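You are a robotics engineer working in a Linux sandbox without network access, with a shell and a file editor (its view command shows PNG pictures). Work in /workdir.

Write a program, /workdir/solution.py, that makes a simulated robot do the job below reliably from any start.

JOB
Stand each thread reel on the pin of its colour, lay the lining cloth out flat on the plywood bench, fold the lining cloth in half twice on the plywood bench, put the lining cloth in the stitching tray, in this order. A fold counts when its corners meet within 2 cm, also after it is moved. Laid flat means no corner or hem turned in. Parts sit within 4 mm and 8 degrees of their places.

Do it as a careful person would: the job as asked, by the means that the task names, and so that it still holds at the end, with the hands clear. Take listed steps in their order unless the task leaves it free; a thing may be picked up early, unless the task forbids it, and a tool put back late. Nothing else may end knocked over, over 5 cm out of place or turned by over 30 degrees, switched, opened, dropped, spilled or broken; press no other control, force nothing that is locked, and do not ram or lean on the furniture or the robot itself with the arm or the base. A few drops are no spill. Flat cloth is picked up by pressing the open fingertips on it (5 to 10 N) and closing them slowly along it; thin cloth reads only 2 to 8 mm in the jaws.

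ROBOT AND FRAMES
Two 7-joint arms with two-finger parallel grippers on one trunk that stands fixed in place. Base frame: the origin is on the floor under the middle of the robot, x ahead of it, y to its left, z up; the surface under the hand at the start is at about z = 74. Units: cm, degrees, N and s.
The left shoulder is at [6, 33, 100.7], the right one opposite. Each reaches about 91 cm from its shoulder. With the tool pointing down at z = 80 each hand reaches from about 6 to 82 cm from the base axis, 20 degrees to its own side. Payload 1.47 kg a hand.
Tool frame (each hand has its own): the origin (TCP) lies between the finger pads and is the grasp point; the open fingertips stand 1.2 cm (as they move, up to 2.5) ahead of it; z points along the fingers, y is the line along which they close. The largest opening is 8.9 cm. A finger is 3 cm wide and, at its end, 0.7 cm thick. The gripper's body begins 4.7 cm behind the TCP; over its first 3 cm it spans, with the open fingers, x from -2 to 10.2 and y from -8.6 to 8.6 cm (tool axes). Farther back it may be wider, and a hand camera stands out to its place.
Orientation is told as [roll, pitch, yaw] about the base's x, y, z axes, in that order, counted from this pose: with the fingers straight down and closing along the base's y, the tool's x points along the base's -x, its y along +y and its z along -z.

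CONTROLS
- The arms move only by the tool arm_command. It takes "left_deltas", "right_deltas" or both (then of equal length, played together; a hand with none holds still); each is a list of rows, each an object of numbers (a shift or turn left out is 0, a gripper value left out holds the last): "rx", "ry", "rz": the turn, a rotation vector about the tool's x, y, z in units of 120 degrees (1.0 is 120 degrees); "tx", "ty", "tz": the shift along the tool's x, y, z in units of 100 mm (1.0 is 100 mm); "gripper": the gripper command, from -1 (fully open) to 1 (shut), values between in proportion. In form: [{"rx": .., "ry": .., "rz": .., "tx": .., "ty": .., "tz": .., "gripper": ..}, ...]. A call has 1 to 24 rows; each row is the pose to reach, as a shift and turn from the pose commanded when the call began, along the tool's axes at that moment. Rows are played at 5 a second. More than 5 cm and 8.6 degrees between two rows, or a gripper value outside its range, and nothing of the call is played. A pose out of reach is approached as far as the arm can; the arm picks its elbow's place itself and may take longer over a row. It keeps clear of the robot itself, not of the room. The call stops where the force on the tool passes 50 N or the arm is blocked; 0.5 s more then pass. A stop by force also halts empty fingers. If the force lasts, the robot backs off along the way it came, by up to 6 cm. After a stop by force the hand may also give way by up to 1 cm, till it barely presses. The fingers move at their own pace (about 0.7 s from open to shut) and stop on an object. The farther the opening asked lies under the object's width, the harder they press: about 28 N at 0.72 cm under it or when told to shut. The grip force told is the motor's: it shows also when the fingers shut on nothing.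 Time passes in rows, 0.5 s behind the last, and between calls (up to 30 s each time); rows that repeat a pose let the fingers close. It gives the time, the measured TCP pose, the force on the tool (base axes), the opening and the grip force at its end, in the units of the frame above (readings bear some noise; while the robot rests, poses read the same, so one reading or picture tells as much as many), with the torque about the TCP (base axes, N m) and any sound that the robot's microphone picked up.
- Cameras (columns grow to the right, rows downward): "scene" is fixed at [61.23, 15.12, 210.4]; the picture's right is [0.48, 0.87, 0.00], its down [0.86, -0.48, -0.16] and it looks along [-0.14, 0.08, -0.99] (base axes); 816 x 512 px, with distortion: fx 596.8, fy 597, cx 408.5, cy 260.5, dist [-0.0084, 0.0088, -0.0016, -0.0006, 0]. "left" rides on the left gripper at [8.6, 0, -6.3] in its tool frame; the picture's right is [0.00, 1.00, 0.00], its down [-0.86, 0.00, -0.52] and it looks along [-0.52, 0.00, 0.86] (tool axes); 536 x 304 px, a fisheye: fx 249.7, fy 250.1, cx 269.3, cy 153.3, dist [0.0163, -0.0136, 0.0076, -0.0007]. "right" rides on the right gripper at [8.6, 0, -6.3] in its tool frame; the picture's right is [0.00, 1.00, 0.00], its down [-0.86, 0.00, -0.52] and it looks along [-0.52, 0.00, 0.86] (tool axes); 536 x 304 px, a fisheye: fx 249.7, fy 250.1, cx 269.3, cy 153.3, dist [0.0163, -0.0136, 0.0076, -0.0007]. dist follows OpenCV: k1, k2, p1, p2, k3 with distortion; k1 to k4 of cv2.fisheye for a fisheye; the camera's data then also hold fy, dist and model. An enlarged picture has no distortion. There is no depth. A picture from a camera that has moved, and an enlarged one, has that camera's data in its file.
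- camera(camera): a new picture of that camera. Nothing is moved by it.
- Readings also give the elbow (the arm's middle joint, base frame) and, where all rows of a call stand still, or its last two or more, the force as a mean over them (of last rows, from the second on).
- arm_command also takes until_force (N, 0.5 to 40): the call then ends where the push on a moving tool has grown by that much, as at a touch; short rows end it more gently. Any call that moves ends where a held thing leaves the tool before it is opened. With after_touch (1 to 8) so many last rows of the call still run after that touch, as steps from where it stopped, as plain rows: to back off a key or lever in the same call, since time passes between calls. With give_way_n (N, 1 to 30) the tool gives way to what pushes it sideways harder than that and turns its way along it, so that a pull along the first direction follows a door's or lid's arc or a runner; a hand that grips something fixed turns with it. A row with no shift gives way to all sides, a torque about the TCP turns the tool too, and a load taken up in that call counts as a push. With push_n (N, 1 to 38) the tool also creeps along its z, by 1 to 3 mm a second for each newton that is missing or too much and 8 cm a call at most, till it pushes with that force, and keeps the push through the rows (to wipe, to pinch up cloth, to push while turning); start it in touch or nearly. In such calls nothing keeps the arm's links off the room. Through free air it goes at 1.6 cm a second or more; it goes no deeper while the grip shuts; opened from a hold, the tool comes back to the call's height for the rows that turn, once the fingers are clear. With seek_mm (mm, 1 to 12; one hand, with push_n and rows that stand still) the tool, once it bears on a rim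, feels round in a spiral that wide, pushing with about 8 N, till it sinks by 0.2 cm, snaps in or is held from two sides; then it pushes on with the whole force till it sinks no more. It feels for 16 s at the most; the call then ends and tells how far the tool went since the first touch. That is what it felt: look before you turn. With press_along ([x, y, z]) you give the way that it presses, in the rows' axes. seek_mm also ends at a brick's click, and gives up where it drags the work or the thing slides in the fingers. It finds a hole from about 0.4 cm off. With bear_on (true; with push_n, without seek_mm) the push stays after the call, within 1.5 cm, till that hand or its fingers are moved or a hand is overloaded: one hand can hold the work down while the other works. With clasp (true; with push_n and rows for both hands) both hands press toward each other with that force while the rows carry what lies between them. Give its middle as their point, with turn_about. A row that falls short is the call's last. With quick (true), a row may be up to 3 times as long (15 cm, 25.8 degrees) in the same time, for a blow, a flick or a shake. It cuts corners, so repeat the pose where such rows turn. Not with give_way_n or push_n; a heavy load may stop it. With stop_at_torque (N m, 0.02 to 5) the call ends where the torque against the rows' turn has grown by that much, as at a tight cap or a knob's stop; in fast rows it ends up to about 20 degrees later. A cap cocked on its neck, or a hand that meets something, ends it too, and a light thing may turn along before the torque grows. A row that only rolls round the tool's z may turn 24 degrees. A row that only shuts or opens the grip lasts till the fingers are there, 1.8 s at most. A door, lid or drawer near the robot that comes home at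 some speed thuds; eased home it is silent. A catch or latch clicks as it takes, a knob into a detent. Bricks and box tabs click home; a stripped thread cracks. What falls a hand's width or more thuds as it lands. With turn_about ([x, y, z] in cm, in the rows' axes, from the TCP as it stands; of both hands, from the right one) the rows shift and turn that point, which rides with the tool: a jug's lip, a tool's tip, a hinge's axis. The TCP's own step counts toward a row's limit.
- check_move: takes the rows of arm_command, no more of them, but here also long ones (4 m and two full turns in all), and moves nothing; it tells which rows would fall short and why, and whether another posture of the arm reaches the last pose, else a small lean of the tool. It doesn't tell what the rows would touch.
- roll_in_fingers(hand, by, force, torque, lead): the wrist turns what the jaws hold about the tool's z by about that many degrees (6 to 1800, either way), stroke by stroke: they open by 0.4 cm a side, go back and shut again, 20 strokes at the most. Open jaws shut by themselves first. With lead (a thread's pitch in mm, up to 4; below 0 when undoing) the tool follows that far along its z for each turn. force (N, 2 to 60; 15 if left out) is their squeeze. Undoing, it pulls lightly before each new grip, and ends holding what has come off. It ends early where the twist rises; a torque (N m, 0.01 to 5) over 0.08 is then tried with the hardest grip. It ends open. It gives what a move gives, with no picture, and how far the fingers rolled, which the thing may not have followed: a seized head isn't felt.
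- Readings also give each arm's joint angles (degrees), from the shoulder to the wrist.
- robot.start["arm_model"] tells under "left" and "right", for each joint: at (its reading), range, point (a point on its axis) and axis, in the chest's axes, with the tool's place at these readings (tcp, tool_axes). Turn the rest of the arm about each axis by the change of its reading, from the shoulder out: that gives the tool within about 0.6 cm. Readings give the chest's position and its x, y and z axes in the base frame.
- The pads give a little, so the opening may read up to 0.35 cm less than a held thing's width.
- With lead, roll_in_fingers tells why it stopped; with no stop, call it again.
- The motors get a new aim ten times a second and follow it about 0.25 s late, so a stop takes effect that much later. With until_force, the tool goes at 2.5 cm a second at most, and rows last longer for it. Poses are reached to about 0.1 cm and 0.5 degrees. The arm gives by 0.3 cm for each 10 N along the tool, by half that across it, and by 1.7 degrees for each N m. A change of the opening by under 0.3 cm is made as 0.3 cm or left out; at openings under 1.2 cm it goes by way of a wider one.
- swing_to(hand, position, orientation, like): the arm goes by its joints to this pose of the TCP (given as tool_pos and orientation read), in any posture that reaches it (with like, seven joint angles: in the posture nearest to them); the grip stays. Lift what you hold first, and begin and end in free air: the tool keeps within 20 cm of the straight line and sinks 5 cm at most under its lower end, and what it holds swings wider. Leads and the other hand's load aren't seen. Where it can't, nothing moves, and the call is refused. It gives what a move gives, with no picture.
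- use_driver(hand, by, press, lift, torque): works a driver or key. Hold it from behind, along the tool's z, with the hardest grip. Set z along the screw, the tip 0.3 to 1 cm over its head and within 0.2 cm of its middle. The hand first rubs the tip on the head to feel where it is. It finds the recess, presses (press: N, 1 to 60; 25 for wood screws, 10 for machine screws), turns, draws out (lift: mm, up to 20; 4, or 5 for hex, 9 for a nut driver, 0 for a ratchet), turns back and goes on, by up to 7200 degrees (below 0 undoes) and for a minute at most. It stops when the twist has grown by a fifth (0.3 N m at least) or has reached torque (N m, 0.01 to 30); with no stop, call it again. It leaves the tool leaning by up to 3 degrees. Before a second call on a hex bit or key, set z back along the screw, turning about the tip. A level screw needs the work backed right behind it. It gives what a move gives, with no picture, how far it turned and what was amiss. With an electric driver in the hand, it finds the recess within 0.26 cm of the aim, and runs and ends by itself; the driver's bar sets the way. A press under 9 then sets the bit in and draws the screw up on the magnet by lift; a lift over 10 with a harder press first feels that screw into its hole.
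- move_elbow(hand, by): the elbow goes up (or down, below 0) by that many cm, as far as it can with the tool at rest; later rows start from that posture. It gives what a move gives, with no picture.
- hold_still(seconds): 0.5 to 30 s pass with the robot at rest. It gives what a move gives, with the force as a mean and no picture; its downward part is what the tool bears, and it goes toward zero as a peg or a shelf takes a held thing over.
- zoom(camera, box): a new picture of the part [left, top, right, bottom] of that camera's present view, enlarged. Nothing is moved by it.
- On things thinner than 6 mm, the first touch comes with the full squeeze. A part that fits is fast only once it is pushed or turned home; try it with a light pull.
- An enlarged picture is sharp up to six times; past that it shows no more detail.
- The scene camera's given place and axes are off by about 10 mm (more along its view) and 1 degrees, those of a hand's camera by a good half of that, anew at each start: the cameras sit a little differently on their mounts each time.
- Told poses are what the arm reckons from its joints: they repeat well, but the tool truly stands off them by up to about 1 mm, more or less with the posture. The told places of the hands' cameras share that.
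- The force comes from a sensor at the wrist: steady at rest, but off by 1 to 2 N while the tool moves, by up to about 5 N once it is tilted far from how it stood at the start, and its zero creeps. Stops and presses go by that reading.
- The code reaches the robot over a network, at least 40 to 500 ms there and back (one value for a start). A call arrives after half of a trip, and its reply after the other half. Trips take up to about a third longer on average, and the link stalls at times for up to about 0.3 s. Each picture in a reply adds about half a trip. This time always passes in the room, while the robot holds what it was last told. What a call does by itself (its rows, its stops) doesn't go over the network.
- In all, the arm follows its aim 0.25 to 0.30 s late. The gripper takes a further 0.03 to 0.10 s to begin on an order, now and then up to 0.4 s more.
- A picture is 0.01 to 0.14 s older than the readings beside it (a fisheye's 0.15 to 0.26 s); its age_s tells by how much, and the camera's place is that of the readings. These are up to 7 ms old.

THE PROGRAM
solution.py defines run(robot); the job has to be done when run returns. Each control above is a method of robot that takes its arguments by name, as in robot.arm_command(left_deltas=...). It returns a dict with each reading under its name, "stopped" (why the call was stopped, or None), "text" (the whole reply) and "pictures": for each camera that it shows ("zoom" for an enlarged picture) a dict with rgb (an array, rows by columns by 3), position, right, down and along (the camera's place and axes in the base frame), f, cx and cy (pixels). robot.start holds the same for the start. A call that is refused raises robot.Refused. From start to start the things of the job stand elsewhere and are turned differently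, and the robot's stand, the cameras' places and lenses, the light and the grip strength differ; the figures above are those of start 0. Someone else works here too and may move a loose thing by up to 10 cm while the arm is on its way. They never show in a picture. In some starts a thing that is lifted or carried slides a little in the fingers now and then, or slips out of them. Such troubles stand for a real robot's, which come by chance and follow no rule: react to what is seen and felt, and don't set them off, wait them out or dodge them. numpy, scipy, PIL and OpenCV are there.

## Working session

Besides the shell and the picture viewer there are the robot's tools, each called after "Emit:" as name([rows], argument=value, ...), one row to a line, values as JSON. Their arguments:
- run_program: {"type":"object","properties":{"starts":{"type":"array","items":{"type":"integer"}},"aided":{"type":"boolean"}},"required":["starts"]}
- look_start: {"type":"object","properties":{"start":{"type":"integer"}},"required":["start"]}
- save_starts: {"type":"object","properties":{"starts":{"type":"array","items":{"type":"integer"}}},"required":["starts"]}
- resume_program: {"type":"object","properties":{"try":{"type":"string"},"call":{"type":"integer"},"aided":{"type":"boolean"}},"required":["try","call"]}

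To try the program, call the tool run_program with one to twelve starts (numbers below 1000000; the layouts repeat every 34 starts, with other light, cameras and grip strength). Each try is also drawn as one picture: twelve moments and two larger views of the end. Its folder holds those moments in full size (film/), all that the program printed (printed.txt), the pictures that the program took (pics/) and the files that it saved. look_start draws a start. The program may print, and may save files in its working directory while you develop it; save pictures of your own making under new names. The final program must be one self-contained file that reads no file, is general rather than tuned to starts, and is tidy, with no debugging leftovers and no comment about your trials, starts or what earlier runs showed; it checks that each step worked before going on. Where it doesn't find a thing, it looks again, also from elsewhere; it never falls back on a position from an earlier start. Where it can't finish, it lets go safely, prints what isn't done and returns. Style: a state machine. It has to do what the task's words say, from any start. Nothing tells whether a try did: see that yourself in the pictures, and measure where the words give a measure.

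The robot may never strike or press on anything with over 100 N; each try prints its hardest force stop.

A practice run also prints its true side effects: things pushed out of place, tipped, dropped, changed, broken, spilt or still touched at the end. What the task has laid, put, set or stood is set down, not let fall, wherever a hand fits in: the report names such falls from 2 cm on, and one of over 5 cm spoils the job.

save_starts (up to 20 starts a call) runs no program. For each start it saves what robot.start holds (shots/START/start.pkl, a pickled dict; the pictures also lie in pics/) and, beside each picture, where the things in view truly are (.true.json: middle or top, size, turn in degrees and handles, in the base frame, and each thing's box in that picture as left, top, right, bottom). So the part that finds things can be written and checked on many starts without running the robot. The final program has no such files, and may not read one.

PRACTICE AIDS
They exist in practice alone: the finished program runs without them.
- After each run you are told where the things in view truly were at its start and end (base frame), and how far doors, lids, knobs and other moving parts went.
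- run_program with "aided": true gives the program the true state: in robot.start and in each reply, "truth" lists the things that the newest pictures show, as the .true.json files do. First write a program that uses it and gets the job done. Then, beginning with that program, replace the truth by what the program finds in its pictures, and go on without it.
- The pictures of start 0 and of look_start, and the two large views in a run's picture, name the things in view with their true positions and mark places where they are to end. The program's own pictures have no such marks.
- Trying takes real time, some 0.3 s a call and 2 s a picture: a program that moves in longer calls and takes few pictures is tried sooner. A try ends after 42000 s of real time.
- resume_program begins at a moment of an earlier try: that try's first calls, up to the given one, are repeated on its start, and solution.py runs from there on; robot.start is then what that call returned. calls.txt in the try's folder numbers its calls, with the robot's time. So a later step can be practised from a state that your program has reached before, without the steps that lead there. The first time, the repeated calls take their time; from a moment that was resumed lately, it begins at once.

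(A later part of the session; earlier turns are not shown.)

```bash
cd /workdir && wc -l src/*.py && cat src/h_cloth.py
```

```text
    73 src/a_head.py
   224 src/b_arm.py
   283 src/c_body.py
   143 src/d_view.py
   232 src/e_find.py
   118 src/e_outline.py
   250 src/f_world.py
   384 src/g_reels.py
   534 src/h_cloth.py
    58 src/z_main.py
  2299 total


# ---------------------------------------------------------------- states: the cloth

PINCH_OPENING, CORNER_INSET = 5.5, 2.0
ARM_GIVE = 0.04  # cm for each newton
TOUCH = 15.0  # N, ends a move that meets something unforeseen
CLOTH_AREA = CLOTH_SIDES[0] * CLOTH_SIDES[1]
HANDY_PLACE = (43.0, 0.0)  # where both hands work best side by side or one behind the other
P = dict(op=7.0, force=16.0, farforce=12.0, eased=3.2, inset=1.2, rise=0.7, lower=1.0, drags=(4.0, 5.0), stagger=0.0,
         ddepth=4.5, dforce=12.0, deased=2.5, edge=1.0, depth=4.0, height=2.5, slack=0.8, gates=(0.9, 1.3, 1.3, 2.0))


@dataclass(frozen=True)
class Pinch:
    """Both fingers pressed on the cloth, to meet at a spot. They move evenly, or one is the anchor
    on the spot while the other sweeps toward it. At the opening "eased" they leave the bench and
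    shut on the ridge they have raised: pressed further, they would drag only the top one of several layers."""
    spot: np.ndarray
    sweep: np.ndarray
    opening: float
    force: float = 10.0
    anchored: bool = False
    eased: float = 0.5
    most_tilt: float = 42.0

    def pose(self, turn, opening, z):
        return turn.touching(at(self.spot - self.anchored * opening / 2 * self.sweep, z), opening)

    @property
    def bite(self):
        """How far the cloth reaches up between the shut fingers."""
        return (self.opening - self.eased) / 2 + 0.25


def side_middles(corners):
    return (corners + np.roll(corners, -1, 0)) / 2


def rectangle(low, high):
    return np.array([low, (high[0], low[1]), high, (low[0], high[1])], float)


def filling(low, high):
    """Points all over a rectangle."""
    return np.stack(np.meshgrid(*np.linspace(low, high, 15).T), -1).reshape(-1, 2)


def trail(hang, first, last):
    """Runs and heights by which a hanging cloth is begun to be laid down: it is dragged when its
    hem first touches, so that this trails, and again at last."""
    touch = hang + first + last
    return [(touch + 1.5, hang + 1.5), (touch - 1.5, hang - 1.5), (touch - 1.5 - first, hang - 3.5)]


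def drape(hang, edge):
    """The same for a cloth that is let down beyond the bench's edge and drawn up over it."""
    return [(edge + 2.5, hang + 2.0), (edge + 2.5, hang - 5.5), (edge - 0.45 * hang, 0.58 * hang)]


def distinct(frames, costs, count):
    """The numbers of the cheapest frames that differ from each other."""
    best = []
    for k in np.argsort(costs)[:600]:
        if len(best) < count and all(length(frames[k].centre - frames[b].centre) + abs(frames[k].yaw - frames[b].yaw) / 4 > 3.2 for b in best):
            best.append(k)
    return best


def legs(routes, first, last=None):
    """The key poses of routes, as legs for all their hands."""
    return [{route.hand: route.keys[k] for route in routes} for k in range(len(routes[0].keys))[first:last]]


def cheapest(plans):
    return min(filter(None, plans), key=total_price, default=[])


class ClothStates:
    """The states that lay the cloth out, fold it and put it in the tray."""

    def begin_cloth(self):
        self.place.heap = []
        self.fallback = self.recover_cloth
        return self.look_at_cloth

    def look_at_cloth(self):
        """Tells from the cloth's outline how far the job has come, and so what is next."""
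        self.cloth = self.place.cloth_outline()
        if self.overhangs():
            return self.draw_back
        in_tray = self.folds == 2 and self.place.in_tray(self.cloth.rim)
        seen = self.folds_seen(in_tray)
        if seen is None or seen > self.folds:
            return self.lift_cloth
        self.folds, self.cloth_steps, self.lifted_area = seen, seen + 1 + (in_tray and seen == 2), 0.0
        return (self.fold_once, self.fold_again, self.drag_to_tray, None)[self.cloth_steps - 1]

    def overhangs(self):
        """Whether the cloth lies spread, with a hem at the bench's front edge."""
        at_edge = (self.cloth.rim[:, 0] < self.place.corner[0] + 1.5).sum() * self.cloth.STEP
        self.tries["draws"] = self.tries["draws"] + 1 if at_edge > 8.0 and self.cloth.area > 0.7 * CLOTH_AREA else 0
        return 0 < self.tries["draws"] < 3

    def folds_seen(self, in_tray):
        """How often the cloth is neatly folded, 0 if it lies flat; None if it is neither."""
        sides = self.cloth.sides
        for halved in itertools.product((0, 1), (0, 1)):
            folds = sum(halved)
            wanted = np.tile(np.divide(CLOTH_SIDES, np.exp2(halved)), 2)
            off = min(np.abs(np.roll(sides, k) - wanted).max() for k in (0, 1))
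            if max(off, self.cloth.unevenness) < P["gates"][folds + (in_tray and folds == 2)]:
                return folds
        return None

    # Taking hold of it and letting go.

    def cloth_routes(self, options, **how):
        if not all(options.values()):
            return []
        if len(options) == 1:
            how["other"] = self.place.parking(OTHER[next(iter(options))]).postures
        return self.body.routes_together(options, PINCH_OPENING, self.place.blocks(), **how)

    def pinch_options(self, hand, pinches, outboard, onward):
        """The ways to take one of some pinches and go on, best with the camera outboard; onward
        yields costs and further poses for a pinch and a turn of the tool."""
        grips = []
        tilts = [tilt for tilt in (0, 7, -7, 16, -16, 28, -28, 42, -42) if abs(tilt) <= pinches[0].most_tilt]
        for (rank, pinch), side, tilt in itertools.product(enumerate(pinches), (90, -90), tilts):
            heading = bearing(pinch.sweep) + side
            turn = self.body.arm[hand].unwound(Pose.tilted(at(pinch.spot, BENCH_Z), heading, tilt))
            grip = pinch.pose(turn, pinch.opening, BENCH_Z)
            grips.append((abs(tilt) + 40 * rank + 10 * (way(heading) @ outboard < 0), [grip.at_height(TRAVEL_Z), grip], (pinch, turn)))
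        clear = [route.keys for route in self.body.routes(hand, grips, PINCH_OPENING, self.place.blocks()) if route.room > 0]
        grips = sorted((grip for grip in grips if any(grip[1] is keys for keys in clear)), key=lambda grip: grip[0])
        return [(cost + more, keys + poses, note) for cost, keys, note in grips[:9] for more, poses in onward(*note)]

    def press(self, grips, openings):
        """Puts the fingers down on the cloth. grips: for each hand a pinch and the turn of the
        tool. Returns the poses last aimed at, and the height to which each hand has to go for its force."""
        body = self.body

        def poses(heights):
            return {hand: pinch.pose(turn, openings[hand], heights[hand]) for hand, (pinch, turn) in grips.items()}

        if any(body.pose(hand).tips[2] > BENCH_Z + 3.0 for hand in grips):
            body.move({**poses(dict.fromkeys(grips, BENCH_Z + 1.8)), "open": openings}, until_force=TOUCH)
        free, heights = {hand: body.force(hand)[2] for hand in grips}, dict.fromkeys(grips, BENCH_Z - 0.1)
        body.move(poses(heights), speed=4.0)
        for again in (True, False):
            aims, pushes = poses(heights), {hand: body.force(hand)[2] - free[hand] for hand in grips}
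            heights = {hand: heights[hand] - ARM_GIVE * max(pinch.force - pushes[hand], -10.0) for hand, (pinch, _) in grips.items()}
            if not again or all(pushes[hand] > pinch.force / 2 for hand, (pinch, _) in grips.items()):
                return aims, heights
            body.check(body.play({hand: [(pose, None)] for hand, pose in poses(heights).items()}, aims))

    def pinch(self, grips):
        """Presses the open fingers on the cloth, shuts them along the bench and eases off."""
        aims, heights = self.press(grips, {hand: pinch.opening for hand, (pinch, _) in grips.items()})
        count = round(1.5 + 1.6 * max(pinch.opening - pinch.eased for pinch, _ in grips.values()))
        tracks = {}
        for hand, (pinch, turn) in grips.items():
            steps = [(opening, heights[hand]) for opening in (pinch.opening, *np.linspace(pinch.opening, pinch.eased, count))]
            steps += [(max(pinch.eased - by, 0.0), BENCH_Z + (P["rise"] if pinch.eased > 1.0 else 0.2)) for by in (0.8, 2.0, 4.0, 4.0)]
            tracks[hand] = [(pinch.pose(turn, opening, z), opening) for opening, z in steps]
        self.holding = {**self.holding, **grips}
        self.body.check(self.body.play(tracks, aims))
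        self.note_holds()

    def note_holds(self):
        self.holding = {hand: grip for hand, grip in self.holding.items() if self.body.opening(hand) > 0.05}

    def approach(self, routes):
        """Goes to the beginning of routes and on down toward the cloth."""
        for hand in set(HANDS) - {route.hand for route in routes}:
            self.place.park(hand)
        for route in sorted(routes, key=lambda route: -route.keys[0].pos[0]):
            self.place.go(route)
        self.body.move({**{route.hand: route.keys[1].raised(7.0) for route in routes},
                        "open": {route.hand: route.note[0].opening for route in routes}})

    def take(self, routes):
        """Pinches the cloth at the beginning of routes. Returns whether all hands hold it."""
        self.approach(routes)
        self.pinch({route.hand: route.note for route in routes})
        return len(self.holding) == len(routes)

    def spread(self, grips):
        """Presses the shut fingers down and opens them along the bench, which draws flat what they held."""
        aims, heights = self.press(grips, dict.fromkeys(grips, 0.0))
        tracks = {}
        for hand, (pinch, turn) in grips.items():
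            z = heights[hand]
            steps = [(opening, z) for opening in (0.0, *np.linspace(1.3, pinch.opening, 9))]
            steps += [(pinch.opening, height) for height in (z, z + 1.0, *np.linspace(z + 4.0, TRAVEL_Z - 2.0, 4))]
            tracks[hand] = [(pinch.pose(turn, opening, height), opening) for opening, height in steps]
        self.holding = {}
        self.body.check(self.body.play(tracks, aims))

    def release(self, down, opened, opening):
        """Opens the fingers slowly on their way from one pose to another, and takes them up."""
        self.holding = {}
        self.body.check(self.body.play({hand: [(down[hand].blend(pose, t), opening * t) for t in (*np.linspace(0.3, 1.0, 5), 1.0, 1.0)]
                                        for hand, pose in opened.items()}))
        self.body.move({**{hand: pose.raised(5.0) for hand, pose in opened.items()}, "speed": 6.0},
                       {hand: pose.at_height(TRAVEL_Z) for hand, pose in opened.items()})

    def trailing(self, hand, goal, back, turn, runs, lean, opening):
        """The poses to lower a hanging cloth by runs and heights to a goal, so that it trails out behind, and to leave it."""
        *high, low, down = [at(goal + run * back, BENCH_Z + height) for run, height in runs]
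        poses = [self.body.arm[hand].reaching(point, turn.heading, turn.lean) for point in high]
        turn = turn.leaning(lean * back)
        opened = turn.touching(down - at((opening / 2 - 0.75) * back, 0.0), opening)
        return poses + [turn.touching(low), turn.touching(down), opened, opened.at_height(TRAVEL_Z)]

    def trail_down(self, routes, speed):
        """Follows routes that end by trailing, till the fingers are down."""
        *hung, touch, drag, low, down, _, _ = legs(routes, 2)
        self.body.move(*hung, {"wait": 1.0}, speed=1.4 * speed)
        self.body.move(touch, drag, low, speed=speed)
        self.body.move(down, until_force=TOUCH)

    # Laying it out.

    def places_to_lay(self, width, aheads=(3.0, 5.5, 8.0, 11.0, 14.0), yaws=range(-20, 21, 4)):
        """Frames for the cloth's near edge, some way ahead of the bench's, between tray and board; the best first."""
        place = self.place
        shape = filling((0.0, -width / 2), (CLOTH_SIDES[int(width < np.mean(CLOTH_SIDES))], width / 2))
        frames = [Frame(place.corner + [ahead, aside], yaw) for ahead in aheads for aside in np.arange(45.0, 95.0) for yaw in yaws]
        points = np.array([frame.place(shape) for frame in frames])
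        free = place.bare(np.maximum(points, place.corner + [7.0 * (min(aheads) < 3.0), 0.0])).min(1)
        costs = (5 * np.maximum(3.0 - free, 0) - 0.3 * np.minimum(free, 7.0) + 0.3 * np.abs(points[..., 0].min(1) - 29.0)
                 + np.array([abs(frame.yaw) / 5 + abs(frame.centre[1]) / 10 for frame in frames]))
        return [frames[k] for k in distinct(frames, costs, 12)]

    def lift_routes(self, tips, hang):
        """Routes on which hands sweep up tips of the cloth and hold it up between them over a place."""
        points = {hand: tip.point for hand, tip in tips.items()}
        middle = self.cloth.rim.mean(0)
        chords = {hand: points.get(OTHER[hand], middle) - points[hand] for hand in tips}
        width = np.clip(length(chords["left"]) - 5.0, 17.0, 30.0) if len(tips) == 2 else 0.0
        options = {}
        for hand, tip in tips.items():
            toward = 1 if (tip.ways[0] - tip.ways[1]) @ chords[hand] > 0 else -1
            along = tip.ways[toward < 0]
            swing = wrap(-90 * SIDE[hand] - bearing(chords[hand])) + wrap(bearing(chords[hand]) - bearing(along))
            end = hang + [0.0, SIDE[hand] * width / 2]
            turned = width / 2 * unit(unit(-chords[hand]) + [0.0, SIDE[hand]])
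            midway = (np.mean(list(points.values()), 0) + hang) / 2 + turned

            def onward(pinch, turn, arm=self.body.arm[hand], swing=swing * (width > 0), midway=midway, end=end):
                for lean in (0.0, 25.0):
                    yield lean / 5, [turn.touching(at(pinch.spot, BENCH_Z + 9.0)),
                                     arm.reaching(at(midway, 102.0), turn.heading + swing / 2, lean * way(arm.outward(midway))),
                                     arm.reaching(at(end, 122.0), turn.heading + swing, lean * way(arm.outward(end)))]

            inward = toward * across(along)
            pinches = [Pinch(tip.point + (CORNER_INSET + skew / 40) * along + P["depth"] * inward, way(skew) @ [inward, along], P["depth"] + 1.5, anchored=True)
                       for skew in (0.0, 40.0)]
            options[hand] = self.pinch_options(hand, pinches, -np.add(*tip.ways), onward)
        return self.cloth_routes(options)

    def faulty_way(self):
        """The way toward the hem of a nearly flat cloth that is best taken next. The near one has
        hung free, so what is missing in depth is at the far one; what is missing in width is at a side."""
        sides, stuck = self.cloth.sides, self.tries["stuck"]
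        k = int(np.argmax(side_middles(self.cloth.corners)[:, 0]))
        size = (sides[[k, k - 1]] + sides[[k - 2, k - 3]]) / 2
        lack = np.array(CLOTH_SIDES)[::1 if size[0] < size[1] else -1] - size
< truncated lines 283-304 >
...self.lift_choices())), None)
        if not routes:
            raise Setback("no hand can take the lining cloth")
        if not self.take(routes):
            missed = {route.hand: route.note for route in routes if route.hand not in self.holding}
            body.move({hand: body.pose(hand).raised(4.0) for hand in missed})
            self.pinch({hand: (replace(pinch, spot=pinch.spot + 2.0 * unit(self.cloth.rim.mean(0) - pinch.spot)), turn)
                        for hand, (pinch, turn) in missed.items()})
        if len(self.holding) < len(routes):
            raise Setback("the lining cloth is not in the fingers")
        body.move(*legs(routes, 2))
        for route in routes:
            body.raise_elbow(route.hand)
        if len(routes) == 2:
            spare = (np.hypot(*CLOTH_SIDES) - 6.0 - length(routes[0].keys[-1].tips - routes[1].keys[-1].tips)) / 2
            body.attempt({route.hand: route.keys[-1].shifted([0.0, SIDE[route.hand] * spare]) for route in routes}, until_force=2.5)
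        return self.lay_cloth

    def lay_options(self, frame, width, away, drags):
        """For each holding hand, the ways to trail the cloth out in a frame, away from the robot or toward it."""
        hem = width + 2 * CORNER_INSET
        span = CLOTH_SIDES[int(hem < np.mean(CLOTH_SIDES))]
        back = frame.axes[0] * (-1 if away else 1)
        options = {}
        for hand in self.holding:
            arm, here = self.body.arm[hand], self.body.pose(hand)
            goal = frame.place([span - 3.0 if away else 3.0, SIDE[hand] * width / 2])
            options[hand] = []
            runs = trail(span - 2.3 + 4.0 * (hem < 32.0), *drags) + [(4.0, P["height"] + 1.5), (0.0, P["height"])]
            for lean, aside in itertools.product((0, 14, -14, 28, -28, 42, -42, 56), (0, 20, -20)):
                turn = Pose(here.pos, here.heading + frame.yaw, tuple(lean * way(arm.outward(goal)) + aside * frame.axes[1]))
                options[hand].append((abs(lean) + abs(aside), [here, here, *self.trailing(hand, goal, back, turn, runs, 0.0, 6.0)]))
        return options

    def lay_cloth(self):
        """Lowers the hanging cloth while drawing it along, and lets the held hem go at the bench's
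        front edge, where it falls open. If no way is known, the arms follow the plainest as well as they can."""
        body = self.body
        self.note_holds()
        if not self.holding:
            return self.recover_cloth
        for hand in set(HANDS) - set(self.holding):
            self.place.park(hand)
        held = length(body.pose("left").tips - body.pose("right").tips) - P["slack"] if len(self.holding) == 2 else 0.0
        frames = self.places_to_lay(np.clip(held + 2 * CORNER_INSET, *CLOTH_SIDES))
        widths = sorted({min(held, side + 1.0 - 2 * CORNER_INSET) for side in CLOTH_SIDES}, reverse=True)
        ways = [(frame, widths[0], False, (6.0, 3.0)) for more in (0.0, 1.0, 2.0) if held > 29.0
                for frame in self.places_to_lay(np.clip(held + 2 * CORNER_INSET, *CLOTH_SIDES), [P["edge"] + more - 3.0], (-4, 0, 4))[:2]]
        ways += [(frame, width, away, drags) for width in widths for away in (False, True) for frame in frames[:6]
                 for drags in ((6.0, 3.0), (4.0, 0.0))]
        routes = next(filter(None, (self.cloth_routes(self.lay_options(*how), onward=True) for how in ways)), None)
        if not routes:
            plainest = self.lay_options(frames[0], widths[-1], False, (4.0, 0.0))
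            routes = [Route(hand, options[0][1], None, 0.0, 0.0) for hand, options in plainest.items()]
        self.trail_down(routes, 16.0)
        self.holding = {}
        body.move({"open": {route.hand: 6.0 for route in routes}, "wait": 0.6})
        body.move(*legs(routes, -2))
        return self.look_at_cloth

    def draw_back(self):
        """Presses on the far corners and slides the cloth back onto the bench: a hem that has hung free trails out flat."""
        corners, sides = self.cloth.corners, self.cloth.sides
        k = int(np.argmax(side_middles(corners)[:, 0]))
        along = unit(corners[k - 3] - corners[k])
        outward = -across(along)
        span = CLOTH_SIDES[int(sides[k] < np.mean(CLOTH_SIDES))]
        slide = (self.place.corner[0] + 4.0 - (corners[[k, k - 3]] - span * outward)[:, 0].min()) * unit(outward + way(0.0))

        def onward(pinch, turn):
            end = pinch.pose(turn, 0.0, BENCH_Z).shifted(slide)
            yield 0.0, [end, end.at_height(TRAVEL_Z)]

        options = {}
        for hand, corner, inward in zip(HANDS, corners[[k - 3, k]], (-along, along)):
            spot = corner + 4.5 * inward - 3.0 * outward
            options[hand] = self.pinch_options(hand, [Pinch(spot, sweep, 0.0, 7.0) for sweep in (along, outward)], outward, onward)
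        routes = self.cloth_routes(options)
        if not routes:
            return self.lift_cloth
        self.approach(routes)
        aims, heights = self.press({route.hand: route.note for route in routes}, dict.fromkeys(HANDS, 0.0))
        shares = np.linspace(0.0, 1.0, round(2 + length(slide) / 1.2))
        self.body.check(self.body.play({hand: [(aim.shifted(at(share * slide, heights[hand] - BENCH_Z)), 0.0) for share in (*shares, 1.0)]
                                        for hand, aim in aims.items()}, aims))
        self.body.move(*legs(routes, -1))
        return self.look_at_cloth

    # Folding it.

    def middle_line(self, heading):
        """The ends of the cloth's middle line that runs some way, and half the size that it has when folded there."""
        middles, sides = side_middles(self.cloth.corners), self.cloth.sides
        k = int(np.argmin(middles @ heading))
        return middles[[k, k - 2]], np.array([length(middles[k] - middles[k - 2]) / 2, (sides[k] + sides[k - 2]) / 8])

    def places_for_fold(self, half, landing, yaws, cost):
        """The best frames for the folded cloth. A frame's x runs along the fold and its y toward the
        hems, behind which there has to be some room for their landing."""
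        place = self.place
        frames = [Frame(place.corner + [ahead, aside], yaw) for ahead in np.arange(12.0, 42.0, 2.0)
                  for aside in np.arange(45.0, 100.0, 2.0) for yaw in yaws]
        shape = filling(-half - [0.0, 3.0], half + [0.0, landing])
        free = place.bare(np.array([frame.place(shape) for frame in frames])).min(1)
        frames = list(itertools.compress(frames, free > -2.0))
        costs = 8 * np.maximum(2.5 - free[free > -2.0], 0) + [cost(frame) for frame in frames]
        return [frames[k] for k in distinct(frames, costs, 12)]

    def hang_routes(self, pinches, frame, half, draped):
        """Routes for both hands to take two pinches, hang the cloth up by them and lay it down in a frame."""
        middle, back, plans = np.mean([pinch.spot for pinch in pinches], 0), frame.axes[1], []
        swing = wrap(2 * (frame.yaw - bearing(pinches[1].spot - pinches[0].spot))) / 2
        hang, goal = 2 * half[1] - pinches[0].bite + 0.5 - P["lower"] * self.folds, frame.centre - (half[1] - pinches[0].bite) * back
        for hands in (HANDS, HANDS[::-1]):
            options = {}
            for hand, pinch in zip(hands, pinches):
                end = Frame(goal, swing).place(pinch.spot - middle)
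                runs = drape(hang, (self.place.corner[0] - end[0]) / back[0]) if draped else trail(hang, *P["drags"])
                runs += [(P["drags"][1] + 3.0, 3.4), (0.0, 0.5)]

                def onward(pinch, turn, hand=hand, end=end, runs=runs):
                    up = self.body.arm[hand].reaching(at(pinch.spot, BENCH_Z + hang + 2.0), turn.heading, turn.lean)
                    for lean in (20.0, 10.0):
                        yield 20.0 - lean, [up] + self.trailing(hand, end, back, turn.turned(swing, turn.pos), runs, lean, 3.5)

                options[hand] = self.pinch_options(hand, [pinch], pinch.spot - middle, onward)
            plans.append(self.cloth_routes(options))
        return cheapest(plans)

    def fold(self, plans):
        """Follows the first plan that has routes: hung up by the ends of its middle line, the cloth falls into halves."""
        routes = next(filter(None, plans), None)
        self.tries["pinches"] += 1
        if not routes or self.tries["pinches"] > 3:
            self.tries["pinches"] = 0
            return self.lift_cloth
        if not self.take(routes):
            self.spread({route.hand: route.note for route in routes})
            return self.look_at_cloth
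        self.folds, self.tries["pinches"] = self.folds + 1, 0
        self.crease = unit((routes[0].keys[-3].tips - routes[0].keys[-4].tips)[:2])
        self.trail_down(routes, 10.0)
        self.release(*legs(routes, -3, -1), 3.5)
        return self.look_at_cloth

    def fold_once(self):
        """The first fold runs across the bench; if possible the hems are drawn up over its front edge."""
        ends, half = self.middle_line(way(90.0))
        line = unit(ends[1] - ends[0])
        pinches = [Pinch(end + side * CORNER_INSET * line - P["stagger"] / 2 * across(line), across(line), 5.0) for end, side in zip(ends, (1, -1))]

        def cost(frame):
            return length((frame.centre - HANDY_PLACE) * [1.0, 0.5]) + abs(wrap(2 * frame.yaw - 180.0)) / 6

        return self.fold(self.hang_routes(pinches, frame, half, draped)
                         for draped, landing, yaws in ((True, 1.0, range(74, 107, 8)), (False, 9.0, range(-90, 91, 180)))
                         for frame in self.places_for_fold(half, landing, yaws, cost))

    def fold_again(self):
        """The second fold is laid to face the tray. On the strip's open side the fingers press hard, to raise both layers."""
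        ends, half = self.middle_line(self.crease)
        line = unit(ends[1] - ends[0])
        pinches = [Pinch(end + inset * line, across(line), P["op"], force, eased=P["eased"], most_tilt=tilt)
                   for end, inset, force, tilt in zip(ends, (P["inset"], -CORNER_INSET), (P["force"], P["farforce"]), (7, 42))]

        def cost(frame):
            turn, *_ = self.entries(frame.place([0.0, P["ddepth"] - half[1]]), -frame.axes[1])[0]
            return turn / 3 + abs(wrap(2 * (frame.yaw - bearing(line)))) / 6 + length(frame.centre - HANDY_PLACE) / 2

        frames = self.places_for_fold(half, 9.0, bearing(line) + np.add.outer((0, 180), range(-30, 31, 10)).ravel(), cost)
        return self.fold(self.hang_routes(pinches, frame, half, False) for foresight in (True, False) for frame in frames
                         if not foresight or self.drag_routes(frame.place(rectangle(-half, half)), 0))

    # Putting it away.

    def entries(self, spot, forward):
        """For the tray's sides: how much a drag from a spot has to turn to come in there, the way out
        over that side, the point outside it to come by, and the side's number; the least turn first."""
        tray, found = self.place.tray, []
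        for quarter in range(4):
            back = way(tray.yaw + 90 * quarter)
            gate = tray.place(TRAY_BAY) + (BAY_TO_OUTSIDE[quarter] + 5.5) * back
            chord = bearing(gate - spot)
            turn = abs(wrap(chord - bearing(forward))) + abs(wrap(bearing(-back) - chord))
            found.append((turn + 20.0 * (quarter == 1), back, gate, quarter))
        return sorted(found, key=lambda entry: entry[0])

    def drag_routes(self, corners, k):
        """Routes for a hand to take the folded cloth at the middle of a side and drag it over the tray's rim."""
        inward, bay, DRAG_DEPTH = across(unit(corners[k - 3] - corners[k])), self.place.tray.place(TRAY_BAY), P["ddepth"]
        pinch = Pinch(side_middles(corners)[k] + DRAG_DEPTH * inward, inward, DRAG_DEPTH + 1.5, P["dforce"], True, P["deased"], 16.0)
        span = length(side_middles(corners)[k - 2] - side_middles(corners)[k])
        for turning_needed, back, gate, quarter in self.entries(pinch.spot, -pinch.sweep):
            half, over = TRAY_BAY_HALF[quarter % 2], (SEATED_TOP_Z if quarter == 1 else TRAY_RIM_Z) + 6.5
            goal = bay - (half - DRAG_DEPTH - min(3.0, 2 * half - span - 2.5)) * back
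            third = length(gate - pinch.spot) / 3
            curve = BPoly(np.array([pinch.spot, pinch.spot - third * pinch.sweep, gate + third * back, gate])[:, None], [0.0, 1.0])
            path = [(curve(t), BENCH_Z + z, unit(curve(t, 1))) for t, z in zip(np.linspace(0.2, 1.0, 5), (4.0, 4.0, 4.0, 7.0, 10.0))]
            path += [(gate - 7.0 * back, over, -back), (bay + (half - 3.5) * back, over, -back), (goal + 3.0 * back, TRAY_FLOOR_Z + 5.0, -back),
                     (goal - 0.5 * back, TRAY_FLOOR_Z + 4.5, -back), (goal, TRAY_FLOOR_Z + 0.7, -back)]

            def onward(_, turn, path=path, goal=goal, back=back):
                poses = [turn.leaning(-15.0 * pinch.sweep).touching(at(pinch.spot - 0.5 * pinch.sweep, BENCH_Z + 2.5))]
                for point, z, forward in path:
                    leaning = turn.turned(wrap(bearing(forward) - bearing(-pinch.sweep)), turn.pos).leaning(30.0 * forward)
                    poses.append(leaning.touching(at(point, z)))
                opened = poses[-1].touching(at(goal - 2.2 * back, TRAY_FLOOR_Z + 0.7), 5.0)
                yield 0.0, poses + [opened, opened.at_height(TRAVEL_Z)]

            routes = turning_needed < 130 and cheapest(
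                self.cloth_routes({hand: self.pinch_options(hand, [pinch], way(0.0), onward)}) for hand in HANDS)
            if routes:
                return routes
        return []

    def drag_to_tray(self):
        """Drags the folded cloth by its last fold, so that it hangs no more than the rim demands."""
        corners = self.cloth.corners
        routes = self.drag_routes(corners, int(np.argmax(side_middles(corners) @ self.crease)))
        if not routes:
            return self.lift_cloth
        if not self.take(routes):
            raise Setback("the lining cloth is not in the fingers")
        up, *along, down, opened, _ = legs(routes, 2)
        self.body.move({**up, "speed": 6.0}, *along, speed=9.0)
        self.body.move(down, until_force=TOUCH)
        self.release(down, opened, 5.0)
        return self.look_at_cloth

    def recover_cloth(self):
        """After a setback: a hanging cloth is laid down, a low one let go; then hands up and another look."""
        body = self.body
        self.note_holds()
        self.tries["hanging"] += 1
        if any(body.pose(hand).pos[2] > TRAVEL_Z for hand in self.holding) and self.tries["hanging"] % 3:
            return self.lay_cloth
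        if self.holding:
            body.attempt({hand: body.pose(hand).at_height(BENCH_Z + 4.0) for hand in self.holding}, until_force=8)
        body.move({"open": dict.fromkeys(HANDS, PINCH_OPENING), "wait": 0.6})
        self.holding = {}
        for hand in HANDS:
            body.withdraw(hand, TRAVEL_Z, self.place.blocks())
        return self.look_at_cloth
```

```bash
cd /workdir && sed -n 280,308p src/h_cloth.py; cat src/a_head.py src/z_main.py; cat dev/dry7.py; cat exp/x10.py exp/dbg.py exp/quick.py
```

```text
            1.6 + stuck if unit(pair[0].point + pair[1].point - 2 * cloth.rim.mean(0)) @ faulty > 0.7 else 1.0))
        for pair in pairs[:8] if spread else pairs[stuck // 2:8 * (stuck < 3)]:
            yield [dict(zip(HANDS, pair)), dict(zip(HANDS, pair[::-1]))]
        for tip in sorted(cloth.tips, key=lambda tip: -tip.quality):
            yield [{hand: tip} for hand in HANDS]

    def lift_cloth(self):
        """Takes the cloth by what look like the ends of an edge, holds it up and stretches it."""
        body = self.body
        self.tries["stuck"] = 0 if self.cloth.area > 1.04 * self.lifted_area else self.tries["stuck"] + 1
        self.folds, self.cloth_steps, self.lifted_area = 0, 0, self.cloth.area
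        hang = self.places_to_lay(CLOTH_SIDES[0])[0].place([24.0, 0.0])
        routes = next(filter(None, (cheapest(self.lift_routes(tips, hang) for tips in ways) for ways in self.lift_choices())), None)
        if not routes:
            raise Setback("no hand can take the lining cloth")
        if not self.take(routes):
            missed = {route.hand: route.note for route in routes if route.hand not in self.holding}
            body.move({hand: body.pose(hand).raised(4.0) for hand in missed})
            self.pinch({hand: (replace(pinch, spot=pinch.spot + 2.0 * unit(self.cloth.rim.mean(0) - pinch.spot)), turn)
                        for hand, (pinch, turn) in missed.items()})
        if len(self.holding) < len(routes):
            raise Setback("the lining cloth is not in the fingers")
        body.move(*legs(routes, 2))
        for route in routes:
            body.raise_elbow(route.hand)
        if len(routes) == 2:
            spare = (np.hypot(*CLOTH_SIDES) - 6.0 - length(routes[0].keys[-1].tips - routes[1].keys[-1].tips)) / 2
            body.attempt({route.hand: route.keys[-1].shifted([0.0, SIDE[route.hand] * spare]) for route in routes}, until_force=2.5)
        return self.lay_cloth
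import itertools
import math
from collections import Counter
from contextlib import suppress
from dataclasses import dataclass, replace
from functools import cached_property

import cv2
import numpy as np
from scipy import ndimage
from scipy.interpolate import BPoly
from scipy.optimize import least_squares
from scipy.spatial.transform import Rotation

HANDS = ("left", "right")
SIDE = {"left": 1.0, "right": -1.0}
OTHER = {"left": "right", "right": "left"}
UP = np.array([0.0, 0.0, 1.0])
MAX_OPENING = 8.9

# Sizes of the things of the job, in cm.
BENCH_Z, BENCH_DEPTH, BENCH_WIDTH = 74.0, 79.0, 116.5
BOARD_HALF, BOARD_THICKNESS = (15.0, 4.0), 0.9
REEL_RADIUS, REEL_HEIGHT, BORE_RADIUS = 1.5, 5.6, 0.46
TRAY_HALF, TRAY_RIM_Z, TRAY_FLOOR_Z = (14.0, 19.0), 77.5, 74.5
TRAY_BAY, TRAY_BAY_HALF = (0.0, -3.5), (13.0, 14.5)
BAY_TO_OUTSIDE = (14.0, 22.5, 14.0, 15.5)  # the second is over the pins
PIN_ROW, PIN_SPACING, PIN_TOP_Z = 14.7, 5.4, 79.5
DISC_RADIUS, DISC_Z = 2.2, 76.0
SEATED_TOP_Z = DISC_Z + REEL_HEIGHT
CLOTH_SIDES, CLOTH_THICKNESS = (37.1, 43.0), 0.2
COLOURS = ("pink", "black", "white", "blue", "yellow")


def unit(v):
    v = np.asarray(v, float)
    return v / np.maximum(np.linalg.norm(v, axis=-1, keepdims=True), 1e-9)


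def length(v):
    return np.linalg.norm(np.asarray(v, float), axis=-1)


def wrap(angle):
    return (angle + 180.0) % 360.0 - 180.0


def bearing(v):
    return math.degrees(math.atan2(v[1], v[0]))


def way(angle):
    return np.array([math.cos(math.radians(angle)), math.sin(math.radians(angle))])


def across(v):
    return np.array([-v[1], v[0]])


def at(xy, z):
    """Points of the plan, put at a height."""
    xy = np.asarray(xy, float)[..., :2]
    return np.concatenate([xy, np.broadcast_to(np.asarray(z, float)[..., None], xy.shape[:-1] + (1,))], -1)


def turning(vector):
    """The matrix of a rotation vector in degrees."""
    return cv2.Rodrigues(np.radians(np.asarray(vector, float)))[0]


def spokes(count):
    angles = np.arange(count) * 2 * np.pi / count
    return np.column_stack([np.cos(angles), np.sin(angles)])


# ---------------------------------------------------------------- the state machine

MOST_STATES, MOST_SETBACKS, MOST_SECONDS = 400, 40, 3000.0
CLOTH_STEPS = ("laid out flat", "folded once", "folded twice", "in the stitching tray")


class Job(ReelStates, ClothStates):
    """Each state does one step, checks it and returns the next state. A setback leads to the
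    fallback state of the present part of the job."""

    def __init__(self, robot):
        self.body = Body(robot)
        self.place = Workplace(self.body)
        self.fallback = self.survey
        self.tries = Counter()
        self.colour = self.hand = self.tilt = self.spot = self.lying = None
        self.last_seen = at(self.place.corner + [25.0, 95.0], BENCH_Z)
        self.gripping, self.barred = False, []
        self.cloth = self.crease = None
        self.holding = {}
        self.folds = self.cloth_steps = self.lifted_area = 0

    def run(self):
        state = self.survey
        for _ in range(MOST_STATES):
            if not state or self.tries["setbacks"] > MOST_SETBACKS or self.body.readings["time_s"] > MOST_SECONDS:
                break
            try:
                state = self.enter(state)
            except (Setback, self.body.robot.Refused):
                self.tries["setbacks"] += 1
                state = self.fallback
        if state:
            self.give_up()
        for colour in set(COLOURS) - self.place.seated:
            print(f"Not done: the {colour} reel is not on its pin.")
        for step in CLOTH_STEPS[self.cloth_steps:]:
            print(f"Not done: the lining cloth is not {step}.")

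    def enter(self, state):
        return state()

    def give_up(self):
        """Sets down what a hand holds and takes both hands up."""
        body = self.body
        holders = [self.hand] if self.gripping else list(self.holding)
        with suppress(Setback, body.robot.Refused):
            if holders:
                body.attempt({hand: body.pose(hand).at_height(BENCH_Z + 3.5) for hand in holders}, until_force=3)
            body.attempt({"open": dict.fromkeys(HANDS, PINCH_OPENING), "wait": 0.8})
            for hand in HANDS:
                body.withdraw(hand, TRAVEL_Z, self.place.furniture())


def run(robot):
    Job(robot).run()
"""the whole cloth stage on the kinematic mock"""
from why import *
def rect(c,yaw,w,d): return G['Frame'](np.array(c),yaw).place([(0,-w/2),(d,-w/2),(d,w/2),(0,w/2)])
if __name__=='__main__':
  for n in map(int,sys.argv[1:]):
    m,j,p,C=dry_job(n,.3); C=C[:,:2]; out=[n]; t0=time.process_time(); stretchy(j); T=[0]
    if os.environ.get('WIDE'): C=rect(j.places_to_lay(43)[0].centre,j.places_to_lay(43)[0].yaw,43,37.1)
    if os.environ.get('WHY'): explain(j)
    def lap(): t=time.process_time(); d=t-max(T[0],t0); T[0]=t; return f'({d:.0f}s)'
    seen=[]; td=j.trail_down; j.trail_down=lambda r,s:(seen.append(r),td(r,s))
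    tk=j.take; taken=[]; j.take=lambda r:(taken.append(r),tk(r))[1]
    hr=j.hang_routes; H=[]; j.hang_routes=lambda *a:(H.append(a),hr(*a))[1]
    def tr(): r=seen[-1]; return f'x{r[0].keys[-3].tips[0]:.0f} dir{bearing(r[0].keys[-3].tips-r[0].keys[-7].tips):.0f}'+(' BLIND' if r[0].postures is None else '')
    try:
        f=j.places_to_lay(37.1)[0]; g=j.places_to_lay(43)[0]; out.append(f'{p.corner[0]:.0f} y{f.centre[1]:.0f} free {p.bare(f.place(G["filling"]((0,-18.5),(43,18.5)))).min():.0f},{p.bare(g.place(G["filling"]((0,-21.5),(37,21.5)))).min():.0f}')
        if os.environ.get('LIFT','1')=='1':
            for name,ks in (('far',(0,1)),('near',(2,3)),('left',(1,2)),('right',(0,3))):
                j.lifted_area=0; j.cloth=outline(blunt(C,ks)); park(p); j.faulty_way=lambda:way(dict(far=0,near=180,left=90,right=-90)[name]); j.lift_cloth(); R=taken[-1]
                mid=np.mean([r.note[0].spot for r in R],0); j.lay_cloth(); out.append(f'{name}{len(R)}@{bearing(mid-C.mean(0)):.0f} '+tr()+lap())
        if os.environ.get('FOLD','1')=='1':
          for fold in (j.fold_once,j.fold_again):
            j.cloth=outline(C); park(p); H.clear()
            if fold()!=j.look_at_cloth: raise G['Setback']('NOFOLD')
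            _,fr,half,draped=H[-1]; C=fr.place(G['rectangle'](-half,half))
            out.append(f'f{j.folds}{"D" if draped else ""} n{len(H)} {fr.centre.round()}/{fr.yaw:.0f} free{p.bare(fr.place(G["filling"](-half,half))).min():.0f} l{[round(length(r.keys[1].lean)) for r in taken[-1]]}'+lap())
          j.cloth=outline(C); park(p)
          if j.drag_to_tray()!=j.look_at_cloth: raise G['Setback']('NODRAG')
          r=taken[-1][0]; out.append(f'D {r.hand[0]} l{length(r.keys[1].lean):.0f} top{max(k.tips[2] for k in r.keys[2:-1]):.0f} sw{r.keys[-1].heading-r.keys[1].heading:.0f}'+lap())
    except G['Setback'] as e: out.append(repr(e))
    print(*out,sep=' | ',flush=True)

LIMIT[:]=[2600,3000]
_rng=np.random.default_rng()
_c=lambda *a:a[_rng.integers(len(a))]
_lays=[0]
def draw():
    c=_c
    P.update(depth=c(3.5,4.,4.5),height=c(1.,2.5),edge=c(-.5,1.),slack=c(.3,1.2),flip=c(False,False,True),flat=.9 if _lays[0]<6 else 1.4)
    log('PARAM',P)
draw()
_look=Job.look_at_cloth
def _look2(self):
    n=_look(self)
    if n is None: log('DONE')
    if n==self.fold_hanging and _lays[0]<4: n=self.lift_cloth
    if n==self.draw_back: _lays[0]+=1
    else: draw()
    return n
_look2.__name__='look_at_cloth'
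Job.look_at_cloth=_look2
_td=Job.trail_down
def _td2(self,routes,speed):
    _td(self,routes,speed)
    if not self.folds:
        log('  SWEEPS',*[round(wrap(bearing(p.sweep)+self.body.pose(h).heading-t.heading)) for h,(p,t) in self.holding.items()])
Job.trail_down=_td2
MOST_SECONDS=9000


import time as _time, json as _json, traceback as _tb
np.set_printoptions(precision=2,suppress=True,linewidth=200)
_t0=_time.time()
_log=open('log.txt','w')
_n=[0]
LIMIT=[3300,900]
class _Watchdog(BaseException): pass
_states=[0]; _cloth=[0]
def log(*a,**k): print(*a,file=_log,flush=True,**k)
def truth(b,name): return [t for t in b.readings.get('truth',[]) if t['name']==name]
def cloth_truth(b):
    c=truth(b,'lining cloth')
    return c[0] if c else None
_jl=open('joints.jsonl','w')
_call=Body.call
def _logged(self,control,**a):
    if _time.time()-_t0>LIMIT[0] or _n[0]>LIMIT[1]:
        log('WATCHDOG'); raise _Watchdog()
    _n[0]+=1; before={h:self.joints(h) for h in HANDS}
    try: r=_call(self,control,**a)
    except self.robot.Refused as e:
        log(f'  #{_n[0]} REFUSED',e); raise
    _jl.write(_json.dumps({'n':_n[0],'control':control,'args':a,**{k:v for k,v in r.items() if k not in('pictures',)}})+'\n'); _jl.flush()
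    if control in('camera','zoom'):
        log(f"  #{_n[0]} {control} {a['camera']}")
        for p in r['pictures'].values(): p['n']=_n[0]
        return r
    s=f"  #{_n[0]} [{r.get('time_s',0):.1f}s real {_time.time()-_t0:.0f} cpu {_time.process_time():.0f}] {control[:5]} { {k:v for k,v in a.items() if isinstance(v,(int,float))} or ''}"
    for h in HANDS:
        if h+'_deltas' in a or a.get('hand')==h:
            p=self.pose(h); s+=f" {h[0].upper()} {p.pos} h{p.heading:.0f} l{np.round(p.lean)} w{self.opening(h)} F{self.force(h)} T{np.round(np.array(r[h+'_wrist_torque'])@p.axes,2)}"
            if 'like' in a: s+=f" dq {np.abs(self.joints(h)-before[h]).max():.0f} off {np.abs(self.joints(h)-a['like']).max():.1f}"
    log(s)
    ex=[l for l in r['text'].split('\n') if not l.startswith(('left_','right_','chest','time_s','left joints','right joints','taken','stops so far','hardest'))]
    if ex: log('       ',' '.join(ex)[:260])
    c=cloth_truth(self)
    if c and _cloth[0] and control=='arm_command': log('      C',' '.join(','.join(map(str,p)) for p in c['own_corners']),c['lies_open'],c['top_z'])
    return r
Body.call=_logged
_enter=Job.enter
def _entered(self,state):
    _states[0]+=1
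    if _states[0]>600 or _time.time()-_t0>LIMIT[0]:
        log('WATCHDOG'); raise _Watchdog()
    log('STATE',state.__name__,*([self.colour,self.hand,self.tilt,self.spot] if 'reel' in state.__name__ else []))
    try: nxt=_enter(self,state)
    except (Setback,self.body.robot.Refused) as e:
        log('SETBACK',e); raise
    except Exception:
        log('CRASH',_tb.format_exc()); raise
    if state.__name__=='begin_cloth': _cloth[0]=1
    if state.__name__=='look_at_cloth':
        o=self.cloth; c=cloth_truth(self.body)
        log(f'  LOOK #{_n[0]} area {o.area:.0f} sides {o.sides} uneven {o.unevenness:.1f} folds {self.cloth_steps-1 if self.cloth_steps else None} stuck {self.tries["stuck"]}',c and (c['lies_open'],c['own_corners']))
    if state.__name__ in('survey','begin_cloth'):
        p=self.place
        for c in p.cameras.values(): log('CAM',c.name,c.error)
        log('PLACE',p.corner,p.tray,p.board,p.standing)
        _json.dump({'cams':{c.name:[c.error.tolist(),c.wood.tolist()] for c in p.cameras.values()},'corner':p.corner.tolist(),'tray':[*p.tray.centre,p.tray.yaw],'board':p.board and [*p.board.centre,p.board.yaw]},open('calib.json','w'))
    if state.__name__=='find_reel': log('  LYING',self.lying,self.place.standing.get(self.colour))
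    if self.body.readings.get('truth') and 'reel' in state.__name__ and state.__name__ not in('choose_reel','plan_reel'):
        log('  TRUTH',[(*t['centre'],t['tilt']) for t in truth(self.body,'thread reel')])
    return nxt
Job.enter=_entered
_pinch=Job.pinch
def _pinched(self,grips):
    _pinch(self,grips)
    for h,(p,t) in grips.items(): log(f'  PINCH {h} spot {p.spot} in {bearing(p.sweep):.0f} ridge {not p.anchored} open {p.opening} F {p.force} h{t.heading:.0f} lean {np.round(t.lean)} -> w {self.body.opening(h)}')
Job.pinch=_pinched
_trail=Job.trail_down
def _trailed(self,routes,speed):
    r=routes[0]; d=r.keys[-3].tips-r.keys[-7].tips
    log(f'  TRAIL hands {len(routes)} dir {bearing(d):.0f} run {length(d[:2]):.0f}',*[f'{r.hand} {r.keys[-3].tips} h{r.keys[-3].heading:.0f} l{np.round(r.keys[-3].lean)}' for r in routes])
    _trail(self,routes,speed)
Job.trail_down=_trailed
_run=run
def run(robot):
    try: _run(robot)
    except _Watchdog: print('WATCHDOG')

# practice only: stand the loose reels aside instead of pinning them
def _choose(self):
    p=self.place
    for c in COLOURS:
        if self.tries[c]<8 and (c not in p.standing or p.standing[c][1]<p.board.centre[1]-5):
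            self.colour=c; self.tries[c]+=1
            if c not in p.standing: return self.find_reel
            for tilt in GRIP_TILTS:
                if not self.reel_route('left',p.standing[c],tilt,REEL_OPENING): continue
                for x in (52,58,46,64,40):
                    s=at([x,p.board.centre[1]+10],79.6)
                    if min(length(s[:2]-t[:2]) for t in p.standing.values())>5 and self.reel_route('left',s,tilt,REEL_OPENING):
                        self.hand,self.tilt,self.spot='left',tilt,s; return self.take_reel
            return self.choose_reel
    return self.begin_cloth
_choose.__name__='choose_reel'
Job.choose_reel=_choose
```

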